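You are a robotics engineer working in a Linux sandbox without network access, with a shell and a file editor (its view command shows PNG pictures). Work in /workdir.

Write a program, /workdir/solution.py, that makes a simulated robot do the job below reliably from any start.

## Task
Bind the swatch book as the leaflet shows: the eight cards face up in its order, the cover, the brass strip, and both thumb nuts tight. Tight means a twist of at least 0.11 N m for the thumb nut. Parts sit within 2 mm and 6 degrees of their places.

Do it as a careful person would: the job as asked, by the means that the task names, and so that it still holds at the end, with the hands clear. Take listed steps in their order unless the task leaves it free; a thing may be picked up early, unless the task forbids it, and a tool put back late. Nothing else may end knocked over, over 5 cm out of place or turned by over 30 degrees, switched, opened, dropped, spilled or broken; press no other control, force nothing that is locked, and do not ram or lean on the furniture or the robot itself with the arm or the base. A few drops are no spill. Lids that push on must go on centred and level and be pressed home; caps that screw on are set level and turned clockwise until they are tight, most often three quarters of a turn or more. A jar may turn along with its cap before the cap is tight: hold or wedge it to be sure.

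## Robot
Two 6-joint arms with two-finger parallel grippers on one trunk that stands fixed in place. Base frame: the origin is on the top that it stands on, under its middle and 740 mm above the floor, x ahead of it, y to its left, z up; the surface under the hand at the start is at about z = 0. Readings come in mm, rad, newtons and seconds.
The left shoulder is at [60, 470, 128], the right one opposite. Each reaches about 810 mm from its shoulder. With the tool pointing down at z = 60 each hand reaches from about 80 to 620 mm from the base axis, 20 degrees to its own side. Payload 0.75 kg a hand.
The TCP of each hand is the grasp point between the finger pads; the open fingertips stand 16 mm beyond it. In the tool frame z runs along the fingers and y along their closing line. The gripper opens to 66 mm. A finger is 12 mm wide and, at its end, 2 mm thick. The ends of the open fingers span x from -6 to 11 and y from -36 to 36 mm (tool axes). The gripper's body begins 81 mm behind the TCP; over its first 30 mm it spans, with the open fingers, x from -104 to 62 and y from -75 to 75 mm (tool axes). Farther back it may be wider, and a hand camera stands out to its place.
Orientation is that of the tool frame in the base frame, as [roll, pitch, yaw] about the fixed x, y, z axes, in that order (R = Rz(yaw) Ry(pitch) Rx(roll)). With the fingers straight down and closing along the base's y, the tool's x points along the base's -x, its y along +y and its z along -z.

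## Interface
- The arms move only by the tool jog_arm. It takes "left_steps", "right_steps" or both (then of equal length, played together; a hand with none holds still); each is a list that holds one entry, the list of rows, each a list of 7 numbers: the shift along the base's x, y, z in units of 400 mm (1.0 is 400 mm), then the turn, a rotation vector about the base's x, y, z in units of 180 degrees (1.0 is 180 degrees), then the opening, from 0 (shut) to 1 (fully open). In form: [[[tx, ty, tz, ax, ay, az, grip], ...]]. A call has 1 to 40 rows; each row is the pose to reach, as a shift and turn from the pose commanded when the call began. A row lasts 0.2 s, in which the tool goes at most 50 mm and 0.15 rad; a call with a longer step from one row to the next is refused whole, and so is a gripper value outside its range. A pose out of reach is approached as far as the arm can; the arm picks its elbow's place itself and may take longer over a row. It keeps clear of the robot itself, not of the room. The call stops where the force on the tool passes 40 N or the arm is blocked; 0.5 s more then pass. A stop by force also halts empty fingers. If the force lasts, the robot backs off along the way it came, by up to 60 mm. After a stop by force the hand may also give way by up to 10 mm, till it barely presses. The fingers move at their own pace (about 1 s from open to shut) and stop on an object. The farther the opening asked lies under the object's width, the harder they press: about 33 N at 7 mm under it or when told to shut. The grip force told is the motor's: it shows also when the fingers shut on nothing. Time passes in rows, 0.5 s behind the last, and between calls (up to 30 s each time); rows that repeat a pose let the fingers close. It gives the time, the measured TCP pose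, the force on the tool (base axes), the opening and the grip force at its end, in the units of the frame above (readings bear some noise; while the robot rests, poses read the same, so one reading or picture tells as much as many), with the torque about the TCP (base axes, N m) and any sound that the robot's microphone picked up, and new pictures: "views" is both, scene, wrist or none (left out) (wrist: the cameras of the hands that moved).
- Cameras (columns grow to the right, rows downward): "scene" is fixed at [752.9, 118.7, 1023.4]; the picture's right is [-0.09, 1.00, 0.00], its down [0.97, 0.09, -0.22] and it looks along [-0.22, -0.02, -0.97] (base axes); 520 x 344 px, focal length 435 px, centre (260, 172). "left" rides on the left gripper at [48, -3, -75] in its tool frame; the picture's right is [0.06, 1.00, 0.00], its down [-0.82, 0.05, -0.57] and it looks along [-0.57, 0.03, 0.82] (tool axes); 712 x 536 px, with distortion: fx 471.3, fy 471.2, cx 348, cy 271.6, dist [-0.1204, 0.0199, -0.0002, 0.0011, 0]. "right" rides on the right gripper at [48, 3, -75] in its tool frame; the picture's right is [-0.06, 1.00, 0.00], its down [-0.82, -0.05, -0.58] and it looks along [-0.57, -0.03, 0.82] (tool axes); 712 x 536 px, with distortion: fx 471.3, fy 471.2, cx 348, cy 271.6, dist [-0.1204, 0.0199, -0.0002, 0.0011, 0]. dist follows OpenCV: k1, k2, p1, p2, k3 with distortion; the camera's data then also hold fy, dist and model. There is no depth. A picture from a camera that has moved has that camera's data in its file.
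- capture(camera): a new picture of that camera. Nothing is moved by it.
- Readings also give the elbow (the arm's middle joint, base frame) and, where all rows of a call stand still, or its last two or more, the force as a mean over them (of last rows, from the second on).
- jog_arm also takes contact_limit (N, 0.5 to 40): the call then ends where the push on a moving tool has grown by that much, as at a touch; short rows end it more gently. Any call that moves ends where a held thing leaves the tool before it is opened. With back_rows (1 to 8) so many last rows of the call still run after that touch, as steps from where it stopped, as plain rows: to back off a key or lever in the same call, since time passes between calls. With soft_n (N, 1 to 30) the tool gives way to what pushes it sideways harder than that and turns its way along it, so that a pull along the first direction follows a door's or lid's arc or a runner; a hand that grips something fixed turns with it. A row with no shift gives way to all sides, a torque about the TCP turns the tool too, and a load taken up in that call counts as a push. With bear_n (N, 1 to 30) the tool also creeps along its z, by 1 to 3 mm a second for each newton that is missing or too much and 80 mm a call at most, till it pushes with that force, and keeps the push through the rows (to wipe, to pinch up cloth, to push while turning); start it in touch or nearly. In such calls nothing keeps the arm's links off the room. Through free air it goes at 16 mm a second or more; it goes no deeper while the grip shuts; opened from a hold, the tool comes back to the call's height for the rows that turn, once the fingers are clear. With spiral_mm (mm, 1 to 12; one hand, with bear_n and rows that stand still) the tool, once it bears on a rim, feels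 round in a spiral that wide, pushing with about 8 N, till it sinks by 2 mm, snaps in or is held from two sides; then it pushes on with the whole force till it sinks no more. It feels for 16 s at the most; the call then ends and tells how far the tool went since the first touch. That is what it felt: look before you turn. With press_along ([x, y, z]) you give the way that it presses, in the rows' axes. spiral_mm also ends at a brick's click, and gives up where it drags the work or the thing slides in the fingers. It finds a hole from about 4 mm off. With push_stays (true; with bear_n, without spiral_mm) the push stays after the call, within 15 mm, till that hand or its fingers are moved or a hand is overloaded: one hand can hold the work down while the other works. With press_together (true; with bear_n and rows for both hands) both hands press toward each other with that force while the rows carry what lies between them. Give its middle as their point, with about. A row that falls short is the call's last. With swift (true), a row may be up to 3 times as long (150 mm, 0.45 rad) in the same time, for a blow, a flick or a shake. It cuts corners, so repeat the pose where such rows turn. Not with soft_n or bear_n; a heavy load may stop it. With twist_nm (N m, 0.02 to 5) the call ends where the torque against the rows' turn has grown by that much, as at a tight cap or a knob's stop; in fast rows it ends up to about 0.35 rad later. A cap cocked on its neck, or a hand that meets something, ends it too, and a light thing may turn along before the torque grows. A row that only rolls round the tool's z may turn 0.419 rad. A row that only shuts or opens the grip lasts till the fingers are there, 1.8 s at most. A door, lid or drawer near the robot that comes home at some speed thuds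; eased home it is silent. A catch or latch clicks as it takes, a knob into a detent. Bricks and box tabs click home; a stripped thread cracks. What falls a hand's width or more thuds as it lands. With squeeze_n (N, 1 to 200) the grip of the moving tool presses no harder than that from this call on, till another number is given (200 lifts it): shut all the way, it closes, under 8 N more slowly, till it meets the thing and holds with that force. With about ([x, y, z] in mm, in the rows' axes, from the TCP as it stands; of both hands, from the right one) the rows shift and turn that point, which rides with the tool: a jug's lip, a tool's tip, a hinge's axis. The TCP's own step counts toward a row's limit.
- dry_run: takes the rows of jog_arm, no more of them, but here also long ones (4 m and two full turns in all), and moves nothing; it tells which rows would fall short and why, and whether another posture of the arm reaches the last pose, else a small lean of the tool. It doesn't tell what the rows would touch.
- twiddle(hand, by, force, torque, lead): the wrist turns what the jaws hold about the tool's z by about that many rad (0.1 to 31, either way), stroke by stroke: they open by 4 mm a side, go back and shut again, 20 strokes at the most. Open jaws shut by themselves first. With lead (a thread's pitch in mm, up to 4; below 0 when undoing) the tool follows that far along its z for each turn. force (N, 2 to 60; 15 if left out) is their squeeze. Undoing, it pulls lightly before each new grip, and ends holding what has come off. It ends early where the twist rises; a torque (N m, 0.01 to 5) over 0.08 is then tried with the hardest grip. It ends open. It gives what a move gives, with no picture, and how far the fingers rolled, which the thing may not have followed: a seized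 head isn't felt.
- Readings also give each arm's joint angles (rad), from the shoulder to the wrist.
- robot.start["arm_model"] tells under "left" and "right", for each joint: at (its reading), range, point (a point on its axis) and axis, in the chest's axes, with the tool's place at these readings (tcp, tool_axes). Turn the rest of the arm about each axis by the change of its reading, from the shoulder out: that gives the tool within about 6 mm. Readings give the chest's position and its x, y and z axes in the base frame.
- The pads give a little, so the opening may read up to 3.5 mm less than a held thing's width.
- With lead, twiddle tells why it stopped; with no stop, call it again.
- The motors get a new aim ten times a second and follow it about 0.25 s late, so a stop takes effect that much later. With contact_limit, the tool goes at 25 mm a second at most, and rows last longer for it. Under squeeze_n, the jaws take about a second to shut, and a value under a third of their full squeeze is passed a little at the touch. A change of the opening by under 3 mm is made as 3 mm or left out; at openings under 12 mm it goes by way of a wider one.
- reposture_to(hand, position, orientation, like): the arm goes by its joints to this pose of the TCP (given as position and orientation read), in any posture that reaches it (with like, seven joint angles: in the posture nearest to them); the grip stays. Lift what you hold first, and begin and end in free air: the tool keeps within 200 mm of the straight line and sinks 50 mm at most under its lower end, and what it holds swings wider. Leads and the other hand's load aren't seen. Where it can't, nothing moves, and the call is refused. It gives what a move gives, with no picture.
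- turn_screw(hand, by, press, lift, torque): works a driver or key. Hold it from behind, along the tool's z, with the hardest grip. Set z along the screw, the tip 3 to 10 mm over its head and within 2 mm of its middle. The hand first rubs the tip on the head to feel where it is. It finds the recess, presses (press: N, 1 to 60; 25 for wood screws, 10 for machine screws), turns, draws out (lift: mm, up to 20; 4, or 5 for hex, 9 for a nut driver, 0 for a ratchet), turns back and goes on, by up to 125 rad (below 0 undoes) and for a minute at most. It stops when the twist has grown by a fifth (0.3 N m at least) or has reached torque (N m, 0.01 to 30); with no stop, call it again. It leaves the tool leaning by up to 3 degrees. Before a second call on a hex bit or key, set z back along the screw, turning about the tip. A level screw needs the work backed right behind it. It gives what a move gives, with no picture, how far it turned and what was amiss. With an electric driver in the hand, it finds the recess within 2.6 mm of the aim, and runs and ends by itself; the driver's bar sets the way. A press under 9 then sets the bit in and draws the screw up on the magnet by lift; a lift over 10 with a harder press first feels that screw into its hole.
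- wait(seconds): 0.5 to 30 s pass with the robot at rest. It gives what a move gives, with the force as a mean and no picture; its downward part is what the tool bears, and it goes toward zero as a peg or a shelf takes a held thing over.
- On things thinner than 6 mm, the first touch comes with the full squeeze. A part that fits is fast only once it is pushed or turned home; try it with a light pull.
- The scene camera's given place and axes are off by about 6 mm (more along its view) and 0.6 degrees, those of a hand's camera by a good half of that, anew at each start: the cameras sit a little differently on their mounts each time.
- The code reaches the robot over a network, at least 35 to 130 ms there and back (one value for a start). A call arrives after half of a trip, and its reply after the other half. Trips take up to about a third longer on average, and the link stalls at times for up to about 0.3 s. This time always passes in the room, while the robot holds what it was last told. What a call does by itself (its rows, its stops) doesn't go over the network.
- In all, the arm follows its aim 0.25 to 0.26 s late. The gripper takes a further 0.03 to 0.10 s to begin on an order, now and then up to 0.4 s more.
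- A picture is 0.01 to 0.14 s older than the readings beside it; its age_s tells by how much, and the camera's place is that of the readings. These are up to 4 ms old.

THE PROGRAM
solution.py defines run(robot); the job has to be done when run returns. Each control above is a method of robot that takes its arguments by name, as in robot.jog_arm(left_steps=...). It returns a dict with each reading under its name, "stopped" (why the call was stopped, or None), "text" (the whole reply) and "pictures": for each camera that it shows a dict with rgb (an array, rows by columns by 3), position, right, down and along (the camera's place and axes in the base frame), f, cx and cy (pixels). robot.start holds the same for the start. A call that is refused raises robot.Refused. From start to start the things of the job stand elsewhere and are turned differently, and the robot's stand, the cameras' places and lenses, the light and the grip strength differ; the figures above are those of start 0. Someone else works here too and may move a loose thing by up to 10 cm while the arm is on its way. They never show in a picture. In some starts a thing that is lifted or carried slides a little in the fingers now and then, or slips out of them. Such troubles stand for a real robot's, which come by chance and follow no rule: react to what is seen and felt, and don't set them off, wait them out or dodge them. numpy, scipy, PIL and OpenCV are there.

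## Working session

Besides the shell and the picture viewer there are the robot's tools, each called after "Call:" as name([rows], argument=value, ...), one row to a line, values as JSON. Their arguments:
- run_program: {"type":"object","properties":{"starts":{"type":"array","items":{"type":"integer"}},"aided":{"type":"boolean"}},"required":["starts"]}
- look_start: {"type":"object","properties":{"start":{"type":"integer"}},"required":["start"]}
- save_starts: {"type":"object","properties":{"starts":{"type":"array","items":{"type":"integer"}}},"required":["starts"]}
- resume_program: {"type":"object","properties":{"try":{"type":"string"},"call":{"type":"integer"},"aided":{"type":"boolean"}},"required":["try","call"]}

Start 0 reads:
clock: 0.0
left_position: [278.1, 220.3, 322.3]
left_orientation: [3.126, -0.012, 3.14]
left_force: [-0.3, 0.4, 0.4]
left_wrist_torque: [-0.02, 0.0, -0.03]
left_width: 66.1
left_grip_force: 0.0
left_joint angles: [0.853, -0.031, 0.0, 1.29, 0.0, 1.904, 0.85]
left_elbow: [93.0, 432.1, 430.1]
right_position: [286.7, -1.7, 214.7]
right_orientation: [-3.119, -0.012, -3.131]
right_force: [0.1, 0.5, -0.3]
right_wrist_torque: [0.05, 0.0, -0.01]
right_width: 66.1
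right_grip_force: 0.0
right_joint angles: [1.119, 0.719, 0.0, 0.513, 0.002, 1.936, 1.11]
right_elbow: [166.0, -252.0, 314.9]
chest position: [0.1, 0.0, 127.9]
chest axes: [[1.0, -0.0002, 0.0], [0.0002, 1.0, 0.0], [0.0, 0.0, 1.0]]
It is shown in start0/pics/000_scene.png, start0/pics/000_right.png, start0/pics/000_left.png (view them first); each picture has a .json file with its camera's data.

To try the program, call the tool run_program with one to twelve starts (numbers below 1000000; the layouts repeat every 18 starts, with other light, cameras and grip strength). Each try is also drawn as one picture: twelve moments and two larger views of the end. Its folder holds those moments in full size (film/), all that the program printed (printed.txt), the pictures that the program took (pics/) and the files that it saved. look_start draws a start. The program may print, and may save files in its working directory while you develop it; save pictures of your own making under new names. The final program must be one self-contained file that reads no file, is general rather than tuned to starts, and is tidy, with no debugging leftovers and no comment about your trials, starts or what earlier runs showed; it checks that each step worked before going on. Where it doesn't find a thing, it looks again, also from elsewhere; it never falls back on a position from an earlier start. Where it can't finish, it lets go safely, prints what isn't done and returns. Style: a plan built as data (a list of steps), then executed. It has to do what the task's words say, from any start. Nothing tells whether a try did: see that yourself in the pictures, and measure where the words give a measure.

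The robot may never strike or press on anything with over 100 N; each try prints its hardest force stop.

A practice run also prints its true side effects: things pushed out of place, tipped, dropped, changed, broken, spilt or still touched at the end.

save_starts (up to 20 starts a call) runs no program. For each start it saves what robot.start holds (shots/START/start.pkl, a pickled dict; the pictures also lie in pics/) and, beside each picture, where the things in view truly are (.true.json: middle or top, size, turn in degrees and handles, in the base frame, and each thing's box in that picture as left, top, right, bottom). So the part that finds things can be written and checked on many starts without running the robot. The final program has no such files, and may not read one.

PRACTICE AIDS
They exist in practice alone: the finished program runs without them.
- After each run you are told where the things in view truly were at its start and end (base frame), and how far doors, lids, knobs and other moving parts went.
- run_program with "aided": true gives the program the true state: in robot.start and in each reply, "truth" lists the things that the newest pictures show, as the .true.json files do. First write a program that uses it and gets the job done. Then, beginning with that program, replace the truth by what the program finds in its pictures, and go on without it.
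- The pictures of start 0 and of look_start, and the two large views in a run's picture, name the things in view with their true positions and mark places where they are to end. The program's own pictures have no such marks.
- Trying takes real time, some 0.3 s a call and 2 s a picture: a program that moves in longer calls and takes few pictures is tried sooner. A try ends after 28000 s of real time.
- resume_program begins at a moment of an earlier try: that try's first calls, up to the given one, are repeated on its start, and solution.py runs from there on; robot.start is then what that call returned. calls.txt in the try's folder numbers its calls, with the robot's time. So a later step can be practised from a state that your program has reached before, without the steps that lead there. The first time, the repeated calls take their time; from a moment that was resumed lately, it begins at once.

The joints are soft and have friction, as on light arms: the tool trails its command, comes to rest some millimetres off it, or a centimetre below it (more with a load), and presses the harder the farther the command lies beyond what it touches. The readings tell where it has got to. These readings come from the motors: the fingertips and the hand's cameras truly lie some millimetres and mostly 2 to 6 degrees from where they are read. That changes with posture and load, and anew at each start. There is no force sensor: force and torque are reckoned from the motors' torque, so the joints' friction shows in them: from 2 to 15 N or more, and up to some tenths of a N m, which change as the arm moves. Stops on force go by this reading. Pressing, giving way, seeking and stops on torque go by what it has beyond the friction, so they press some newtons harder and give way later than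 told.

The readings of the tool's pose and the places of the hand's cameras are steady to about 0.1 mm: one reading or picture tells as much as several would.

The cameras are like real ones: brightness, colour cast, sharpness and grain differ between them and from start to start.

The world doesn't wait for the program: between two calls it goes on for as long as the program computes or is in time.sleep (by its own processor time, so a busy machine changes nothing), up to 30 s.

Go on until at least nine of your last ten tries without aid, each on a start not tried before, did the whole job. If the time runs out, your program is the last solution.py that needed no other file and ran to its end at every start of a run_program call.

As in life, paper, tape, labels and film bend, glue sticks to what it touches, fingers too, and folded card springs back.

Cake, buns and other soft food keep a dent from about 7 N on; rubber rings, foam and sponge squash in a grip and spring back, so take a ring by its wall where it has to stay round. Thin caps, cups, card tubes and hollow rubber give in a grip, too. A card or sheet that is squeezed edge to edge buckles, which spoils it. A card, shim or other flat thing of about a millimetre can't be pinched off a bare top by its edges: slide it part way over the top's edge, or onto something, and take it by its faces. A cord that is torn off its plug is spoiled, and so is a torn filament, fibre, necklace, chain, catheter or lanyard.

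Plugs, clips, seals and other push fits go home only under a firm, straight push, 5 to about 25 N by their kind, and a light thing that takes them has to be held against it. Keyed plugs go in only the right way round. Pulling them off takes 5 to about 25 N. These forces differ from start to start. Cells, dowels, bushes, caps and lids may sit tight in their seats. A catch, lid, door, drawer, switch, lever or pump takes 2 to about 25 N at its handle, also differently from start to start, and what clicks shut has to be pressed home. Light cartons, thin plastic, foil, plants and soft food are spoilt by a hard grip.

```bash
cd /workdir; ls -laR . | head -60; cat start0/pics/*.json; nproc; free -g; python3 -c "import cv2, scipy, numpy; print(cv2.__version__, scipy.__version__, numpy.__version__)"
```

```text
.:
total 16
drwxr-xr-x  4 agent agent 4096 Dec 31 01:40 .
drwxr-xr-x 22 root  root  4096 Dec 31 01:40 ..
drwxr-xr-x  2 agent agent 4096 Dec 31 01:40 pics
drwxr-xr-x  3 agent agent 4096 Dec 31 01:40 start0

./pics:
total 8
drwxr-xr-x 2 agent agent 4096 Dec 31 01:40 .
drwxr-xr-x 4 agent agent 4096 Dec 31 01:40 ..

./start0:
total 12
drwxr-xr-x 3 agent agent 4096 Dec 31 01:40 .
drwxr-xr-x 4 agent agent 4096 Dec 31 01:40 ..
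drwxr-xr-x 2 agent agent 4096 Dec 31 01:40 pics

./start0/pics:
total 1400
drwxr-xr-x 2 agent agent   4096 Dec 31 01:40 .
drwxr-xr-x 3 agent agent   4096 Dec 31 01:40 ..
-rw-r--r-- 1 agent agent    273 Jan  1  1970 000_left.json
-rw-r--r-- 1 agent agent 555158 Jan  1  1970 000_left.png
-rw-r--r-- 1 agent agent    271 Jan  1  1970 000_right.json
-rw-r--r-- 1 agent agent 559130 Jan  1  1970 000_right.png
-rw-r--r-- 1 agent agent    195 Jan  1  1970 000_scene.json
-rw-r--r-- 1 agent agent 293479 Jan  1  1970 000_scene.png
{"position": [230.9, 215.9, 397.0], "right": [-0.0574, 0.9982, 0.0158], "down": [0.8242, 0.0384, 0.565], "along": [0.5634, 0.0455, -0.8249], "f": 471.3, "cx": 348.0, "cy": 271.6, "fy": 471.2, "dist": [-0.1204, 0.0199, -0.0002, 0.0011, 0], "model": "radial", "age_s": 0.052}{"position": [240.0, 1.8, 289.7], "right": [0.05, 0.9985, -0.0238], "down": [0.824, -0.0278, 0.5658], "along": [0.5643, -0.0479, -0.8242], "f": 471.3, "cx": 348.0, "cy": 271.6, "fy": 471.2, "dist": [-0.1204, 0.0199, -0.0002, 0.0011, 0], "model": "radial", "age_s": 0.048}{"position": [752.9, 118.7, 1023.4], "right": [-0.0912, 0.9958, 0.0], "down": [0.9705, 0.0889, -0.2239], "along": [-0.223, -0.0204, -0.9746], "f": 435.2, "cx": 260.0, "cy": 172.0, "age_s": 0.057}2
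               total        used        free      shared  buff/cache   available
Mem:               3           0           3           0           0           3
Swap:              0           0           0
4.12.0 1.16.1 2.3.5
```

View /workdir/start0/pics/000_scene.png

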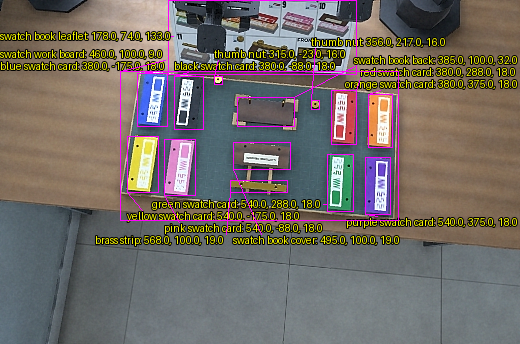

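View /workdir/start0/pics/000_right.png

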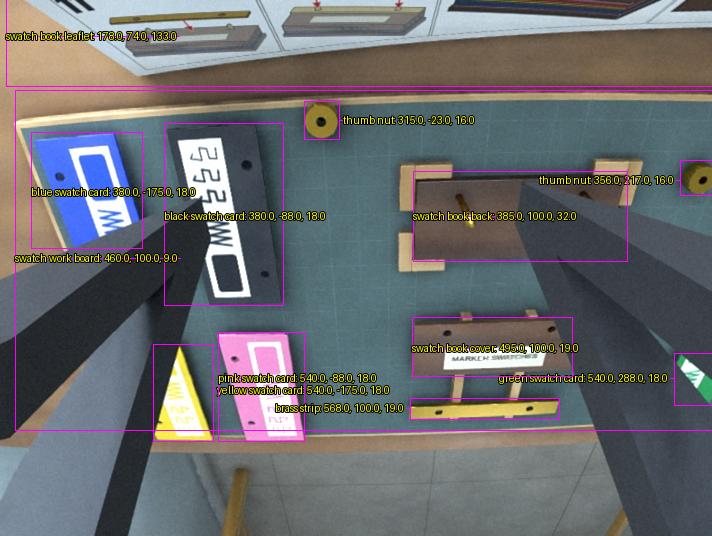

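View /workdir/start0/pics/000_left.png

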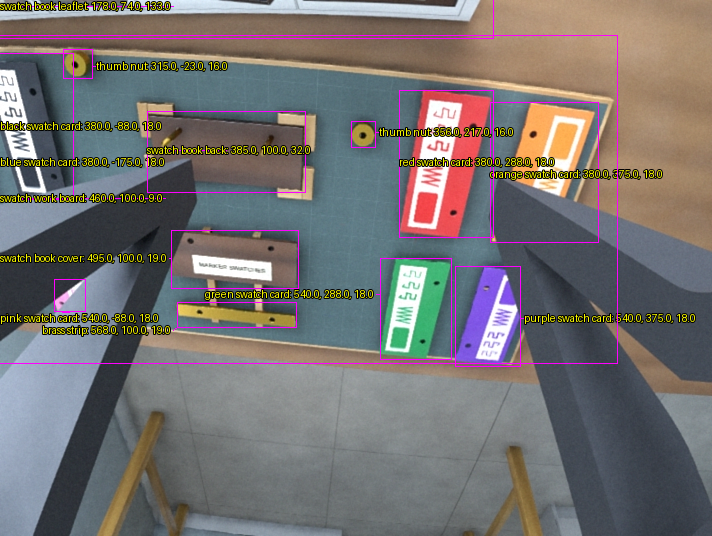

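Call:
save_starts(starts=[0,1,2,3,4,5,6,7,8,9,10,11,12,13,14,15,16,17])

```text
shots/0: start.pkl, pics/000_scene.true.json, pics/000_right.true.json, pics/000_left.true.json
shots/1: start.pkl, pics/000_scene.true.json, pics/000_right.true.json, pics/000_left.true.json
shots/2: start.pkl, pics/000_scene.true.json, pics/000_right.true.json, pics/000_left.true.json
shots/3: start.pkl, pics/000_scene.true.json, pics/000_right.true.json, pics/000_left.true.json
shots/4: start.pkl, pics/000_scene.true.json, pics/000_right.true.json, pics/000_left.true.json
shots/5: start.pkl, pics/000_scene.true.json, pics/000_right.true.json, pics/000_left.true.json
shots/6: start.pkl, pics/000_scene.true.json, pics/000_right.true.json, pics/000_left.true.json
shots/7: start.pkl, pics/000_scene.true.json, pics/000_right.true.json, pics/000_left.true.json
shots/8: start.pkl, pics/000_scene.true.json, pics/000_right.true.json, pics/000_left.true.json
shots/9: start.pkl, pics/000_scene.true.json, pics/000_right.true.json, pics/000_left.true.json
shots/10: start.pkl, pics/000_scene.true.json, pics/000_right.true.json, pics/000_left.true.json
shots/11: start.pkl, pics/000_scene.true.json, pics/000_right.true.json, pics/000_left.true.json
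shots/12: start.pkl, pics/000_scene.true.json, pics/000_right.true.json, pics/000_left.true.json
shots/13: start.pkl, pics/000_scene.true.json, pics/000_right.true.json, pics/000_left.true.json
shots/14: start.pkl, pics/000_scene.true.json, pics/000_right.true.json, pics/000_left.true.json
shots/15: start.pkl, pics/000_scene.true.json, pics/000_right.true.json, pics/000_left.true.json
shots/16: start.pkl, pics/000_scene.true.json, pics/000_right.true.json, pics/000_left.true.json
shots/17: start.pkl, pics/000_scene.true.json, pics/000_right.true.json, pics/000_left.true.json
```

Call:
look_start(start=1)

```text
clock: 0.0
left_position: [342.0, 298.9, 256.2]
left_orientation: [3.131, -0.017, 3.138]
left_force: [-1.1, -0.1, 0.1]
left_wrist_torque: [0.02, -0.03, 0.01]
left_width: 66.0
left_grip_force: 0.1
left_joint angles: [0.545, -0.082, 0.0, 1.571, 0.0, 1.672, 0.541]
left_elbow: [90.0, 452.1, 432.0]
right_position: [345.3, -64.1, 215.7]
right_orientation: [-3.124, -0.014, -3.133]
right_force: [-0.7, 0.5, 0.6]
right_wrist_torque: [0.0, 0.0, 0.0]
right_width: 66.0
right_grip_force: 0.0
right_joint angles: [0.958, 0.548, 0.0, 0.813, 0.002, 1.803, 0.949]
right_elbow: [178.9, -301.0, 353.0]
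chest position: [-0.1, 0.1, 127.9]
chest axes: [[1.0, 0.0, 0.0], [0.0, 1.0, 0.0], [0.0, 0.0, 1.0]]
pictures: runs/002_start1/pics/000_scene.png, runs/002_start1/pics/000_right.png, runs/002_start1/pics/000_left.png
```

```bash
cd /workdir; cat shots/0/pics/000_scene.true.json; echo; cat shots/1/pics/000_scene.true.json; echo; python3 -c "
import pickle
s=pickle.load(open('shots/0/start.pkl','rb'))
for k,v in s.items():
    if k=='pictures':
        for c,p in v.items(): print(c,{a:(b if a!='rgb' else b.shape) for a,b in p.items()})
    else: print(k,v)
"
```

```text
{"time_s": 0.0, "things": [{"name": "black swatch card", "centre": [380.0, -88.0, 18.0], "size": [130.0, 54.0, 2.0], "yaw": 0.0, "tilt": 0, "foot_top_z": [17.0, 20.0], "box": [174, 76, 203, 129]}, {"name": "purple swatch card", "centre": [540.0, 375.0, 18.0], "size": [130.0, 54.0, 2.0], "yaw": 180.0, "tilt": 0, "foot_top_z": [17.0, 20.0], "box": [365, 157, 390, 214]}, {"name": "blue swatch card", "centre": [380.0, -175.0, 18.0], "size": [130.0, 54.0, 2.0], "yaw": 180.0, "tilt": 0, "foot_top_z": [17.0, 20.0], "box": [137, 73, 167, 126]}, {"name": "green swatch card", "centre": [540.0, 288.0, 18.0], "size": [130.0, 54.0, 2.0], "yaw": 0.0, "tilt": 0, "foot_top_z": [17.0, 20.0], "box": [327, 154, 353, 211]}, {"name": "yellow swatch card", "centre": [540.0, -175.0, 18.0], "size": [130.0, 54.0, 2.0], "yaw": 180.0, "tilt": 0, "foot_top_z": [17.0, 20.0], "box": [127, 136, 158, 192]}, {"name": "orange swatch card", "centre": [380.0, 375.0, 18.0], "size": [130.0, 54.0, 2.0], "yaw": 180.0, "tilt": 0, "foot_top_z": [17.0, 20.0], "box": [368, 94, 392, 147]}, {"name": "red swatch card", "centre": [380.0, 288.0, 18.0], "size": [130.0, 54.0, 2.0], "yaw": 0.0, "tilt": 0, "foot_top_z": [17.0, 20.0], "box": [331, 90, 356, 144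]}, {"name": "pink swatch card", "centre": [540.0, -88.0, 18.0], "size": [130.0, 54.0, 2.0], "yaw": 180.0, "tilt": 0, "foot_top_z": [17.0, 20.0], "box": [164, 139, 195, 195]}, {"name": "swatch book cover", "centre": [495.0, 100.0, 19.0], "size": [130.0, 54.0, 4.0], "yaw": 90.0, "tilt": 0, "foot_top_z": [17.0, 21.0], "box": [233, 142, 290, 169]}, {"name": "brass strip", "centre": [568.0, 100.0, 19.0], "size": [130.0, 16.0, 4.0], "yaw": 90.0, "tilt": 0, "foot_top_z": [17.0, 21.0], "box": [230, 180, 287, 192]}, {"name": "thumb nut", "centre": [315.0, -23.0, 16.0], "size": [20.0, 20.0, 13.0], "yaw": -88.0, "tilt": 0, "foot_top_z": [9.0, 22.0], "box": [214, 76, 222, 84]}, {"name": "thumb nut", "centre": [356.0, 217.0, 16.0], "size": [20.0, 20.0, 13.0], "yaw": 23.0, "tilt": 0, "foot_top_z": [9.0, 22.0], "box": [311, 100, 319, 109]}, {"name": "swatch book leaflet", "centre": [178.0, 74.0, 133.0], "size": [420.0, 193.0, 265.0], "yaw": 93.0, "tilt": 0, "foot_top_z": [0.0, 265.0], "box": [168, 0, 356, 74]}, {"name": "swatch book back", "centre": [385.0, 100.0, 32.0], "size": [134.0, 58.0, 46.0], "yaw": 90.0, "tilt": 0, "foot_top_z": [9.0, 55.0], "box": [237, 97, 294, 126]}, {"name": "swatch work board", "centre": [460.0, 100.0, 9.0], "size": [640.0, 310.0, 17.0], "yaw": 90.0, "tilt": 0, "foot_top_z": [0.0, 17.0], "box": [120, 71, 398, 220]}]}
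{"time_s": 0.0, "things": [{"name": "black swatch card", "centre": [380.0, -88.0, 18.0], "size": [130.0, 54.0, 2.0], "yaw": 0.0, "tilt": 0, "foot_top_z": [17.0, 20.0], "box": [180, 101, 202, 152]}, {"name": "purple swatch card", "centre": [540.0, 375.0, 18.0], "size": [130.0, 54.0, 2.0], "yaw": -180.0, "tilt": 0, "foot_top_z": [17.0, 20.0], "box": [372, 156, 402, 210]}, {"name": "blue swatch card", "centre": [380.0, -175.0, 18.0], "size": [130.0, 54.0, 2.0], "yaw": -180.0, "tilt": 0, "foot_top_z": [17.0, 20.0], "box": [143, 103, 167, 154]}, {"name": "green swatch card", "centre": [540.0, 288.0, 18.0], "size": [130.0, 54.0, 2.0], "yaw": 0.0, "tilt": 0, "foot_top_z": [17.0, 20.0], "box": [336, 157, 364, 212]}, {"name": "yellow swatch card", "centre": [540.0, -175.0, 18.0], "size": [130.0, 54.0, 2.0], "yaw": -180.0, "tilt": 0, "foot_top_z": [17.0, 20.0], "box": [141, 165, 166, 220]}, {"name": "orange swatch card", "centre": [380.0, 375.0, 18.0], "size": [130.0, 54.0, 2.0], "yaw": -180.0, "tilt": 0, "foot_top_z": [17.0, 20.0], "box": [366, 95, 393, 145]}, {"name": "red swatch card", "centre": [380.0, 288.0, 18.0], "size": [130.0, 54.0, 2.0], "yaw": 0.0, "tilt": 0, "foot_top_z": [17.0, 20.0], "box": [331, 96, 358, 146]}, {"name": "pink swatch card", "centre": [540.0, -88.0, 18.0], "size": [130.0, 54.0, 2.0], "yaw": -180.0, "tilt": 0, "foot_top_z": [17.0, 20.0], "box": [179, 163, 203, 218]}, {"name": "swatch book cover", "centre": [495.0, 100.0, 19.0], "size": [130.0, 54.0, 4.0], "yaw": 90.0, "tilt": 0, "foot_top_z": [17.0, 21.0], "box": [242, 157, 298, 181]}, {"name": "brass strip", "centre": [568.0, 100.0, 19.0], "size": [130.0, 16.0, 4.0], "yaw": 90.0, "tilt": 0, "foot_top_z": [17.0, 21.0], "box": [243, 194, 299, 203]}, {"name": "thumb nut", "centre": [454.0, -229.0, 8.0],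 "size": [20.0, 20.0, 13.0], "yaw": 0.0, "tilt": 20, "foot_top_z": [-1.0, 18.0], "box": [128, 154, 137, 163]}, {"name": "thumb nut", "centre": [594.0, -5.0, 16.0], "size": [20.0, 20.0, 13.0], "yaw": -105.0, "tilt": 0, "foot_top_z": [9.0, 22.0], "box": [222, 207, 231, 216]}, {"name": "swatch book leaflet", "centre": [175.0, 57.0, 133.0], "size": [420.0, 193.0, 265.0], "yaw": 87.0, "tilt": 0, "foot_top_z": [0.0, 265.0], "box": [157, 0, 342, 88]}, {"name": "swatch book back", "centre": [385.0, 100.0, 32.0], "size": [134.0, 58.0, 46.0], "yaw": 90.0, "tilt": 0, "foot_top_z": [9.0, 55.0], "box": [240, 112, 296, 139]}, {"name": "swatch work board", "centre": [460.0, 100.0, 9.0], "size": [640.0, 310.0, 17.0], "yaw": 90.0, "tilt": 0, "foot_top_z": [0.0, 17.0], "box": [135, 93, 408, 225]}]}
stopped None
text clock: 0.0
left_position: [278.1, 220.3, 322.3]
left_orientation: [3.126, -0.012, 3.14]
left_force: [-0.3, 0.4, 0.4]
left_wrist_torque: [-0.02, 0.0, -0.03]
left_width: 66.1
left_grip_force: 0.0
left_joint angles: [0.853, -0.031, 0.0, 1.29, 0.0, 1.904, 0.85]
left_elbow: [93.0, 432.1, 430.1]
right_position: [286.7, -1.7, 214.7]
right_orientation: [-3.119, -0.012, -3.131]
right_force: [0.1, 0.5, -0.3]
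right_wrist_torque: [0.05, 0.0, -0.01]
right_width: 66.1
right_grip_force: 0.0
right_joint angles: [1.119, 0.719, 0.0, 0.513, 0.002, 1.936, 1.11]
right_elbow: [166.0, -252.0, 314.9]
chest position: [0.1, 0.0, 127.9]
chest axes: [[1.0, -0.0002, 0.0], [0.0002, 1.0, 0.0], [0.0, 0.0, 1.0]]
clock 0.0
left_position [278.1, 220.3, 322.3]
left_orientation [3.126, -0.012, 3.14]
left_force [-0.3, 0.4, 0.4]
left_wrist_torque [-0.02, 0.0, -0.03]
left_width 66.1
left_grip_force 0.0
left_joint angles [0.853, -0.031, 0.0, 1.29, 0.0, 1.904, 0.85]
left_elbow [93.0, 432.1, 430.1]
right_position [286.7, -1.7, 214.7]
right_orientation [-3.119, -0.012, -3.131]
right_force [0.1, 0.5, -0.3]
right_wrist_torque [0.05, 0.0, -0.01]
right_width 66.1
right_grip_force 0.0
right_joint angles [1.119, 0.719, 0.0, 0.513, 0.002, 1.936, 1.11]
right_elbow [166.0, -252.0, 314.9]
chest position [0.1, 0.0, 127.9]
chest axes [[1.0, -0.0002, 0.0], [0.0002, 1.0, 0.0], [0.0, 0.0, 1.0]]
scene {'position': array([ 752.9,  118.7, 1023.4]), 'right': array([-0.0912,  0.9958,  0.    ]), 'down': array([ 0.9705,  0.0889, -0.2239]), 'along': array([-0.223 , -0.0204, -0.9746]), 'f': 435.2, 'cx': 260.0, 'cy': 172.0, 'age_s': 0.057, 'rgb': (344, 520, 3)}
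right {'position': array([240. ,   1.8, 289.7]), 'right': array([ 0.05  ,  0.9985, -0.0238]), 'down': array([ 0.824 , -0.0278,  0.5658]), 'along': array([ 0.5643, -0.0479, -0.8242]), 'f': 471.3, 'cx': 348.0, 'cy': 271.6, 'fy': 471.2, 'dist': array([-0.1204,  0.0199, -0.0002,  0.0011,  0.    ]), 'model': 'radial', 'age_s': 0.048, 'rgb': (536, 712, 3)}
left {'position': array([230.9, 215.9, 397. ]), 'right': array([-0.0574,  0.9982,  0.0158]), 'down': array([0.8242, 0.0384, 0.565 ]), 'along': array([ 0.5634,  0.0455, -0.8249]), 'f': 471.3, 'cx': 348.0, 'cy': 271.6, 'fy': 471.2, 'dist': array([-0.1204,  0.0199, -0.0002,  0.0011,  0.    ]), 'model': 'radial', 'age_s': 0.052, 'rgb': (536, 712, 3)}
arm_model {'left': {'at': [0.85347, -0.03107, 0.0, 1.2891, -0.00035, 1.90415, 0.85067], 'range': [[-3.05433, 3.05433], [-1.81514, 1.22173], [0.0, 0.0], [0.03491, 3.10669], [-3.05433, 3.05433], [-1.8326, 2.19911], [-3.05433, 3.05433]], 'point': [[60.0, 470.0, -48.0], [60.0, 470.0, 0.0], [60.0, 470.0, 0.0], [93.0, 432.2, 301.7], [218.1, 288.8, 363.3], [280.7, 217.1, 394.0], [279.3, 218.7, 289.3]], 'axis': [[0.0, 0.0, -1.0], [0.7535, 0.6574, 0.0], [0.0, 0.0, 0.0], [0.7535, 0.6574, 0.0], [-0.6256, 0.717, -0.3076], [0.7534, 0.6575, 0.0003], [0.0134, -0.0158, 0.9998]], 'slides': [False, False, False, False, False, False, False], 'tcp': [278.1, 220.2, 194.3], 'tool_axes': [[-0.9999, 0.0018, 0.0126], [0.002, 0.9999, 0.0158], [-0.0126, 0.0158, -0.9998]]}, 'right': {'at': [1.11945, 0.7189, 0.0, 0.51278, 0.00175, 1.93557, 1.10916], 'range': [[-3.05433, 3.05433], [-1.81514, 1.22173], [0.0, 0.0], [0.03491, 3.10669], [-3.05433, 3.05433], [-1.8326, 2.19911], [-3.05433, 3.05433]], 'point': [[60.0, -470.0, -48.0], [60.0, -470.0, 0.0], [60.0, -470.0, 0.0], [165.7, -251.9, 186.6], [248.0, -82.2, 253.1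], [289.1, 2.7, 286.4], [287.8, 0.3, 181.6]], 'axis': [[0.0, 0.0, 1.0], [-0.8998, 0.4362, 0.0], [0.0, 0.0, 0.0], [-0.8998, 0.4362, 0.0], [0.4114, 0.8486, 0.3326], [-0.9001, 0.4357, 0.0016], [-0.0127, -0.0224, -0.9997]], 'slides': [False, False, False, False, False, False, False], 'tcp': [286.7, -1.8, 86.7], 'tool_axes': [[-0.9999, -0.0098, 0.0121], [-0.0101, 0.9997, -0.0223], [-0.0119, -0.0224, -0.9997]]}}
```

```bash
cd /workdir; python3 -c "
import cv2,numpy as np
ims=[cv2.imread(f'shots/{i}/pics/000_scene.png') for i in range(18)]
for k in range(2):
    rows=[np.hstack(ims[k*9+r*3:k*9+r*3+3]) for r in range(3)]
    cv2.imwrite(f'pics/scenes{k}.png',np.vstack(rows))
"
```

```text
(no output)
```

View /workdir/pics/scenes0.png

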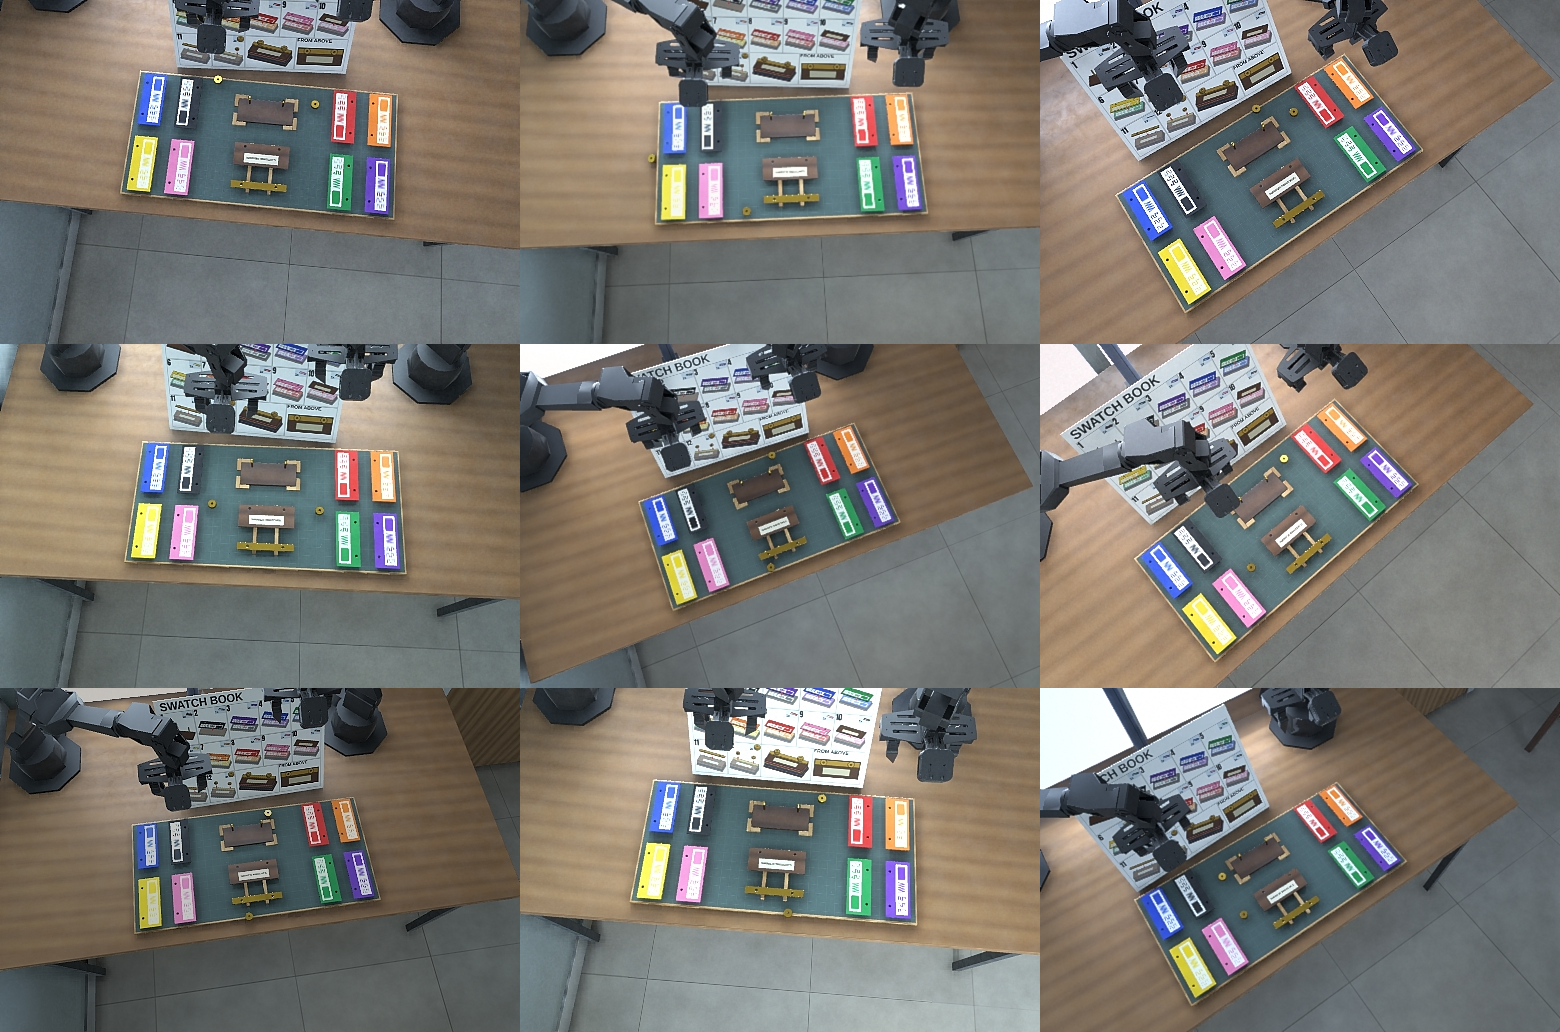

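```bash
cd /workdir; python3 -c "
import json,pickle
for i in range(18):
    t=json.load(open(f'shots/{i}/pics/000_scene.true.json'))['things']
    s=pickle.load(open(f'shots/{i}/start.pkl','rb'))
    print(i,'L',s['left_position'],'R',s['right_position'],'cam',s['scene']['position'],s['scene']['f'], s['chest position'], s['arm_model']['left']['point'][1], s['left']['f'], s['left']['dist'])
    print('   ',[(x['name'].replace('swatch ','').replace(' card','').replace('book ',''),x['centre'],x['yaw'],x['tilt']) for x in t if 'nut' in x['name'] or 'leaf' in x['name'] ])
    print('   ',[(x['name'][:3],*[int(v) for v in x['centre']],int(x['yaw'])) for x in t if not('nut' in x['name'] or 'leaf' in x['name']) ])
"
```

```text
Traceback (most recent call last):
  File "<string>", line 6, in <module>
    print(i,'L',s['left_position'],'R',s['right_position'],'cam',s['scene']['position'],s['scene']['f'], s['chest position'], s['arm_model']['left']['point'][1], s['left']['f'], s['left']['dist'])
                                                                 ~^^^^^^^^^
KeyError: 'scene'
```

View /workdir/pics/scenes1.png

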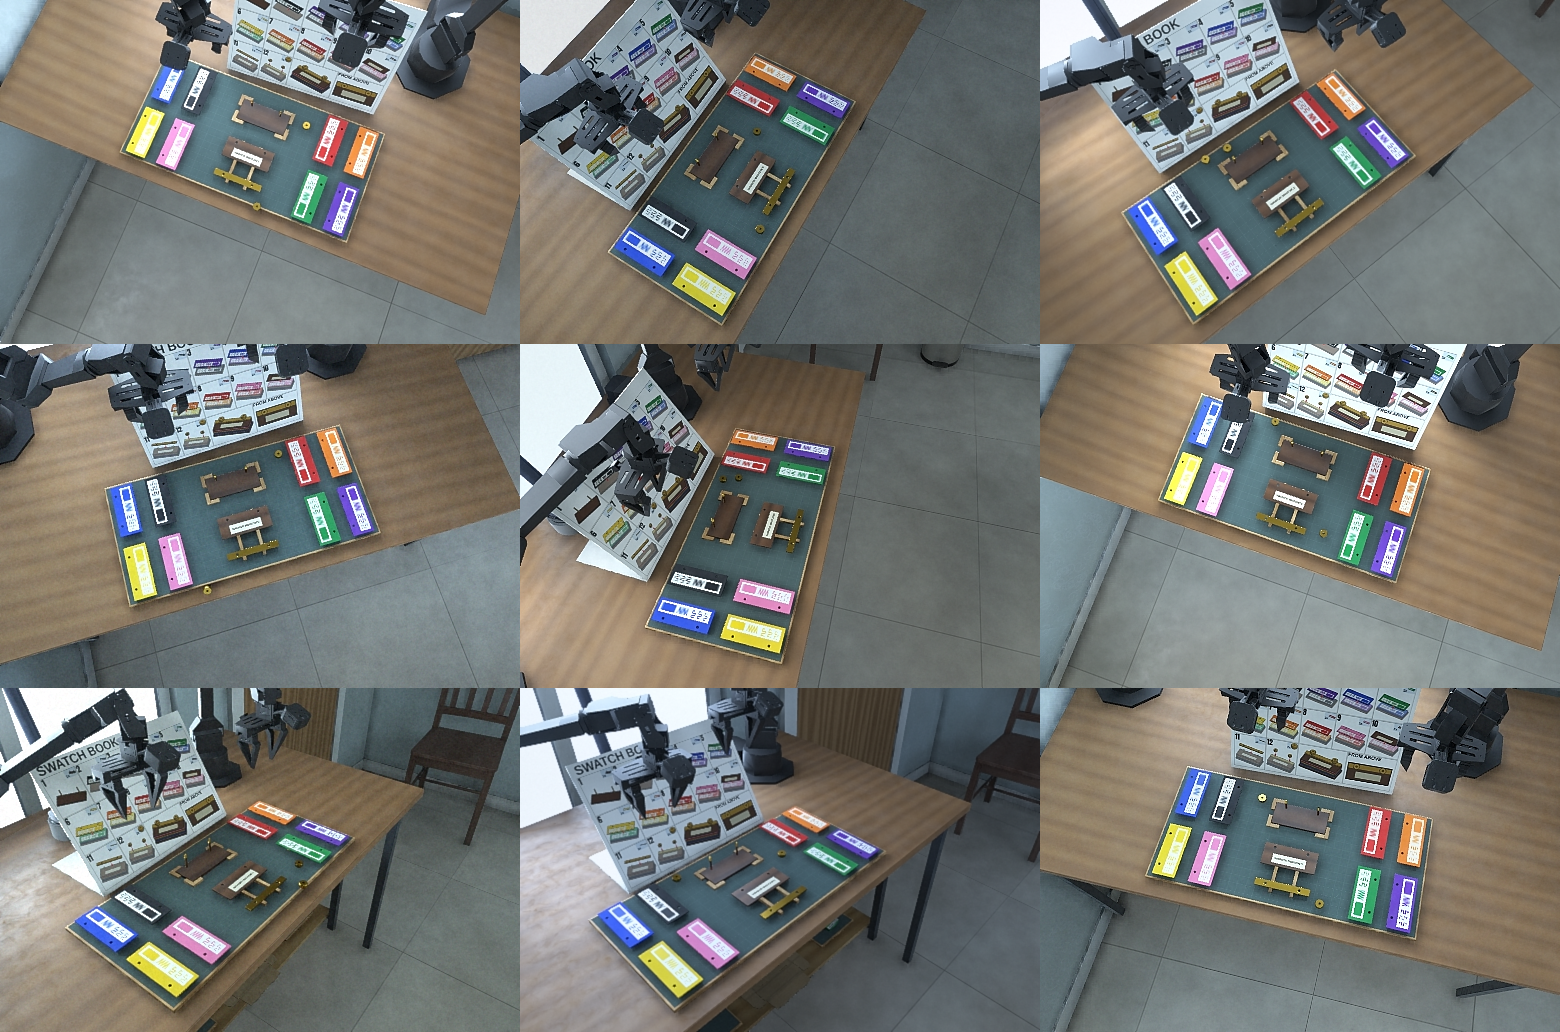

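```bash
cd /workdir; python3 -c "
import json,pickle
for i in range(18):
    t=json.load(open(f'shots/{i}/pics/000_scene.true.json'))['things']
    s=pickle.load(open(f'shots/{i}/start.pkl','rb'))
    p=s['pictures']
    print(i,'L',s['left_position'],'R',s['right_position'],'cam',p['scene']['position'],p['scene']['f'], s['arm_model']['left']['point'][1], p['left']['f'], p['left']['dist'][:2])
    print('   ',[(x['name'].replace('swatch ','').replace(' card','').replace('book ',''),x['centre'],x['yaw'],x['tilt']) for x in t if 'nut' in x['name'] or 'leaf' in x['name'] ])
    if i in (0,5,13): print('   ',[(x['name'][:3],*[int(v) for v in x['centre']],int(x['yaw'])) for x in t if not('nut' in x['name'] or 'leaf' in x['name']) ])
    else: print('   ',hash(tuple((*[int(v) for v in x['centre']],abs(int(x['yaw']))) for x in t if not('nut' in x['name'] or 'leaf' in x['name']) )))
"
```

```text
0 L [278.1, 220.3, 322.3] R [286.7, -1.7, 214.7] cam [ 752.9  118.7 1023.4] 435.2 [60.0, 470.0, 0.0] 471.3 [-0.1204  0.0199]
    [('thumb nut', [315.0, -23.0, 16.0], -88.0, 0), ('thumb nut', [356.0, 217.0, 16.0], 23.0, 0), ('leaflet', [178.0, 74.0, 133.0], 93.0, 0)]
    [('bla', 380, -88, 18, 0), ('pur', 540, 375, 18, 180), ('blu', 380, -175, 18, 180), ('gre', 540, 288, 18, 0), ('yel', 540, -175, 18, 180), ('ora', 380, 375, 18, 180), ('red', 380, 288, 18, 0), ('pin', 540, -88, 18, 180), ('swa', 495, 100, 19, 90), ('bra', 568, 100, 19, 90), ('swa', 385, 100, 32, 90), ('swa', 460, 100, 9, 90)]
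1 L [342.0, 298.9, 256.2] R [345.3, -64.1, 215.7] cam [ 780.2   64.9 1024.6] 441.7 [60.0, 470.0, 0.0] 471.3 [-0.1204  0.0199]
    [('thumb nut', [454.0, -229.0, 8.0], 0.0, 20), ('thumb nut', [594.0, -5.0, 16.0], -105.0, 0), ('leaflet', [175.0, 57.0, 133.0], 87.0, 0)]
    6399990764007608524
2 L [386.4, 276.7, 217.1] R [281.6, -58.4, 267.2] cam [ 751.9  -80.5 1013.1] 465.8 [60.0, 470.0, 0.0] 471.3 [-0.1204  0.0199]
    [('thumb nut', [312.0, 105.0, 16.0], -103.0, 0), ('thumb nut', [369.0, 173.0, 16.0], 21.0, 0), ('leaflet', [171.0, 25.0, 133.0], 88.0, 0)]
    3276026710673079914
3 L [303.6, 183.1, 281.7] R [349.4, -38.1, 215.0] cam [840.6  59.8 998. ] 440.5 [60.0, 470.0, 0.0] 471.3 [-0.1204  0.0199]
    [('thumb nut', [469.0, -79.0, 16.0], 73.0, 0), ('thumb nut', [475.0, 173.0, 16.0], 144.0, 0), ('leaflet', [180.0, 9.0, 133.0], 87.0, 0)]
    3276026710673079914
4 L [278.1, 219.5, 292.4] R [285.2, -35.6, 236.5] cam [ 706.8   45.6 1033.6] 396.1 [60.0, 470.0, 0.0] 471.3 [-0.1204  0.0199]
    [('thumb nut', [317.0, 165.0, 16.0], 87.0, 0), ('thumb nut', [603.0, 53.0, 16.0], -126.0, 0), ('leaflet', [179.0, 83.0, 133.0], 88.0, 0)]
    6399990764007608524
5 L [325.3, 263.2, 247.5] R [349.3, -41.9, 215.0] cam [ 683.8  -67.3 1030.1] 434.3 [60.0, 470.0, 0.0] 471.3 [-0.1204  0.0199]
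    [('thumb nut', [350.0, 159.0, 16.0], -111.0, 0), ('thumb nut', [505.0, -73.0, 16.0], -165.0, 0), ('leaflet', [174.0, 22.0, 133.0], 88.0, 0)]
    [('bla', 380, -138, 18, 0), ('pur', 540, 325, 18, 180), ('blu', 380, -225, 18, 180), ('gre', 540, 238, 18, 0), ('yel', 540, -225, 18, 180), ('ora', 380, 325, 18, 180), ('red', 380, 238, 18, 0), ('pin', 540, -138, 18, 180), ('swa', 495, 50, 19, 90), ('bra', 568, 50, 19, 90), ('swa', 385, 50, 32, 90), ('swa', 460, 50, 9, 90)]
6 L [272.9, 226.6, 329.6] R [348.2, -44.3, 215.0] cam [828.1  64.3 999. ] 386.9 [60.0, 470.0, 0.0] 471.3 [-0.1204  0.0199]
    [('thumb nut', [613.0, 73.0, 16.0], 38.0, 0), ('thumb nut', [329.0, 164.0, 16.0], -171.0, 0), ('leaflet', [172.0, 125.0, 133.0], 92.0, 0)]
    6399990764007608524
7 L [371.4, 338.9, 286.4] R [286.7, -9.2, 214.9] cam [ 842.9  121.9 1002.6] 458.2 [60.0, 470.0, 0.0] 471.3 [-0.1204  0.0199]
    [('thumb nut', [329.0, 195.0, 16.0], -22.0, 0), ('thumb nut', [614.0, 134.0, 16.0], 36.0, 0), ('leaflet', [185.0, 85.0, 133.0], 89.0, 0)]
    6399990764007608524
8 L [301.1, 291.3, 316.6] R [345.7, -66.5, 216.6] cam [832.1 -61.2 983.6] 410.0 [60.0, 470.0, 0.0] 471.3 [-0.1204  0.0199]
    [('thumb nut', [500.0, -11.0, 16.0], -122.0, 0), ('thumb nut', [382.0, -4.0, 16.0], 41.0, 0), ('leaflet', [179.0, -1.0, 133.0], 94.0, 0)]
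    6399990764007608524
9 L [268.0, 232.1, 329.0] R [344.2, -71.6, 215.2] cam [ 689.3  204.2 1029.9] 396.7 [60.0, 470.0, 0.0] 471.3 [-0.1204  0.0199]
    [('thumb nut', [614.0, 172.0, 16.0], -96.0, 0), ('thumb nut', [366.0, 215.0, 16.0], 123.0, 0), ('leaflet', [181.0, 157.0, 133.0], 93.0, 0)]
    6399990764007608524
10 L [332.8, 254.0, 278.6] R [286.8, -15.7, 215.0] cam [ 735.7 -188.7  982.6] 418.5 [60.0, 470.0, 0.0] 471.3 [-0.1204  0.0199]
    [('thumb nut', [577.0, -1.0, 16.0], 166.0, 0), ('thumb nut', [440.0, 209.0, 16.0], -100.0, 0), ('leaflet', [189.0, 94.0, 133.0], 90.0, 0)]
    6399990764007608524
11 L [374.8, 374.0, 243.5] R [286.2, -20.8, 215.4] cam [ 782.9  -57.1 1004.8] 444.8 [60.0, 470.0, 0.0] 471.3 [-0.1204  0.0199]
    [('thumb nut', [318.0, 8.0, 16.0], -60.0, 0), ('thumb nut', [325.0, 66.0, 16.0], -93.0, 0), ('leaflet', [179.0, 112.0, 133.0], 90.0, 0)]
    6399990764007608524
12 L [269.6, 229.7, 332.3] R [286.4, -16.9, 253.2] cam [ 746.2   57.  1019.4] 413.8 [60.0, 470.0, 0.0] 471.3 [-0.1204  0.0199]
    [('thumb nut', [626.0, -33.0, 9.0], -103.0, 42), ('thumb nut', [344.0, 234.0, 16.0], 37.0, 0), ('leaflet', [177.0, 116.0, 133.0], 93.0, 0)]
    6399990764007608524
13 L [339.6, 292.7, 295.3] R [286.6, -17.2, 214.8] cam [ 656.5 -420.2  865. ] 398.6 [60.0, 470.0, 0.0] 471.3 [-0.1204  0.0199]
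    [('thumb nut', [338.0, 212.0, 16.0], -121.0, 0), ('thumb nut', [378.0, 227.0, 16.0], 13.0, 0), ('leaflet', [175.0, 98.0, 133.0], 88.0, 0)]
    [('bla', 380, -88, 18, 0), ('pur', 540, 375, 18, 180), ('blu', 380, -175, 18, 180), ('gre', 540, 288, 18, 0), ('yel', 540, -175, 18, 180), ('ora', 380, 375, 18, 180), ('red', 380, 288, 18, 0), ('pin', 540, -88, 18, 180), ('swa', 495, 100, 19, 90), ('bra', 568, 100, 19, 90), ('swa', 385, 100, 32, 90), ('swa', 460, 100, 9, 90)]
14 L [282.0, 215.0, 321.8] R [350.1, -34.7, 214.7] cam [ 692.   188.2 1033.7] 407.7 [60.0, 470.0, 0.0] 471.3 [-0.1204  0.0199]
    [('thumb nut', [557.0, 209.0, 16.0], 167.0, 0), ('thumb nut', [320.0, -4.0, 16.0], -176.0, 0), ('leaflet', [180.0, 152.0, 133.0], 92.0, 0)]
    6399990764007608524
15 L [411.0, 294.6, 217.3] R [351.0, -30.0, 215.0] cam [ 988.3 -479.4  653.8] 436.5 [60.0, 470.0, 0.0] 471.3 [-0.1204  0.0199]
    [('thumb nut', [614.0, 173.0, 16.0], -75.0, 0), ('thumb nut', [566.0, 229.0, 16.0], -4.0, 0), ('leaflet', [184.0, 95.0, 133.0], 92.0, 0)]
    6399990764007608524
16 L [306.2, 178.0, 255.8] R [343.1, -75.5, 215.1] cam [1058.2 -452.6  685.2] 450.4 [60.0, 470.0, 0.0] 471.3 [-0.1204  0.0199]
    [('thumb nut', [335.0, -66.0, 16.0], 91.0, 0), ('thumb nut', [443.0, 169.0, 16.0], -126.0, 0), ('leaflet', [193.0, 46.0, 133.0], 90.0, 0)]
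    3276026710673079914
17 L [342.6, 341.4, 248.1] R [286.6, -19.8, 214.9] cam [857.2 190.5 984.1] 437.2 [60.0, 470.0, 0.0] 471.3 [-0.1204  0.0199]
    [('thumb nut', [356.0, -4.0, 16.0], 176.0, 0), ('thumb nut', [587.0, 192.0, 16.0], 57.0, 0), ('leaflet', [173.0, 96.0, 133.0], 92.0, 0)]
    6399990764007608524
```

```bash
mkdir -p /workdir/dev; cd /workdir; cat > dev/base0.py <<'EOF'
import math, time, pickle
import numpy as np, cv2
from scipy.spatial.transform import Rotation as Rot

DOWN = np.diag([-1.0, 1.0, -1.0])
def rotv(v): return Rot.from_rotvec(v).as_matrix()
def rz(d): return rotv([0,0,math.radians(d)])
def ry(d): return rotv([0,math.radians(d),0])
def rx(d): return rotv([math.radians(d),0,0])
class R:
    def __init__(s, robot):
        s.r=robot; s.last=robot.start; s.grip={'left':1.0,'right':1.0}; s.n=0; s.log=[]
    def pose(s,h):
        return np.array(s.last[h+'_position'],float), Rot.from_euler('xyz',s.last[h+'_orientation']).as_matrix()
    def jog(s,h,dp,dr=(0,0,0),grip=None,step=40,**kw):
        dp=np.array(dp,float); dr=np.array(dr,float)
        if grip is not None: s.grip[h]=grip
        n=max(1,int(math.ceil(max(np.linalg.norm(dp)/step,np.linalg.norm(dr)/0.14))))
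        rows=[[*(dp*(i+1)/n/400),*(dr*(i+1)/n/math.pi),s.grip[h]] for i in range(n)]
        rows=[[float(v) for v in r] for r in rows]
        s.last=s.r.jog_arm(**{h+'_steps':[rows]},**kw)
        if s.last['stopped']: print('STOP',s.last['stopped'])
        return s.last
    def goto(s,h,p,Rm,grip=None,**kw):
        p0,R0=s.pose(h)
        s.jog(h,np.array(p)-p0,Rot.from_matrix(Rm@R0.T).as_rotvec(),grip,**kw)
        p1,R1=s.pose(h)
        print('goto',h,np.round(p,1),'err',np.round(p1-p,1),np.round(np.degrees(Rot.from_matrix(R1@Rm.T).as_rotvec()),1),s.last[h+'_force'])
    def snap(s,c,name):
        o=s.r.capture(camera=c)
        pickle.dump(dict(o),open(f'{name}.pkl','wb'))
        return o
EOF
cat > dev/e1.py <<'EOF'
def run(robot):
    r=R(robot)
    r.goto('right',[330,-250,220],DOWN)
    print(r.last['text'])
    r.goto('left',[380,288,200],DOWN); o=r.snap('left','a0'); print(o.keys()); print(o['text'])
    r.goto('left',[380,288,100],DOWN); r.snap('left','a1')
    r.goto('left',[380,288,50],DOWN); r.snap('left','a2')
    r.goto('left',[400,200,130],DOWN@ry(0))
    r.goto('left',[385,100,90],rz(-90)@DOWN); r.snap('left','a3')
    r.goto('left',[385,100,90],rz(-90)@DOWN@ry(-25)); r.snap('left','a4')
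    r.goto('left',[385,100,90],rz(-90)@DOWN@ry(25)); r.snap('left','a5')
    r.goto('left',[385,100,90],DOWN); r.snap('left','a6')
    r.goto('left',[480,120,70],DOWN); r.snap('left','a7')
    r.goto('left',[356,217,70],DOWN); r.snap('left','a8')
    for g in (0.8,0.5,0.3,0.0,1.0):
        r.jog('left',[0,0,0],grip=g); r.snap('left',f'g{int(g*10)}'); print(r.last['left_width'],r.last['left_grip_force'])
    r.goto('left',[360,150,200],rz(90)@DOWN)
    r.goto('left',[330,120,200],rz(179)@DOWN); r.snap('left','b0'); print(r.last['left_joint angles'])
    r.goto('left',[310,110,200],rz(179)@DOWN@ry(-15)); r.snap('left','b1')
    r.snap('scene','s')
EOF
cat dev/base0.py dev/e1.py > solution.py
```

```text
(no output)
```

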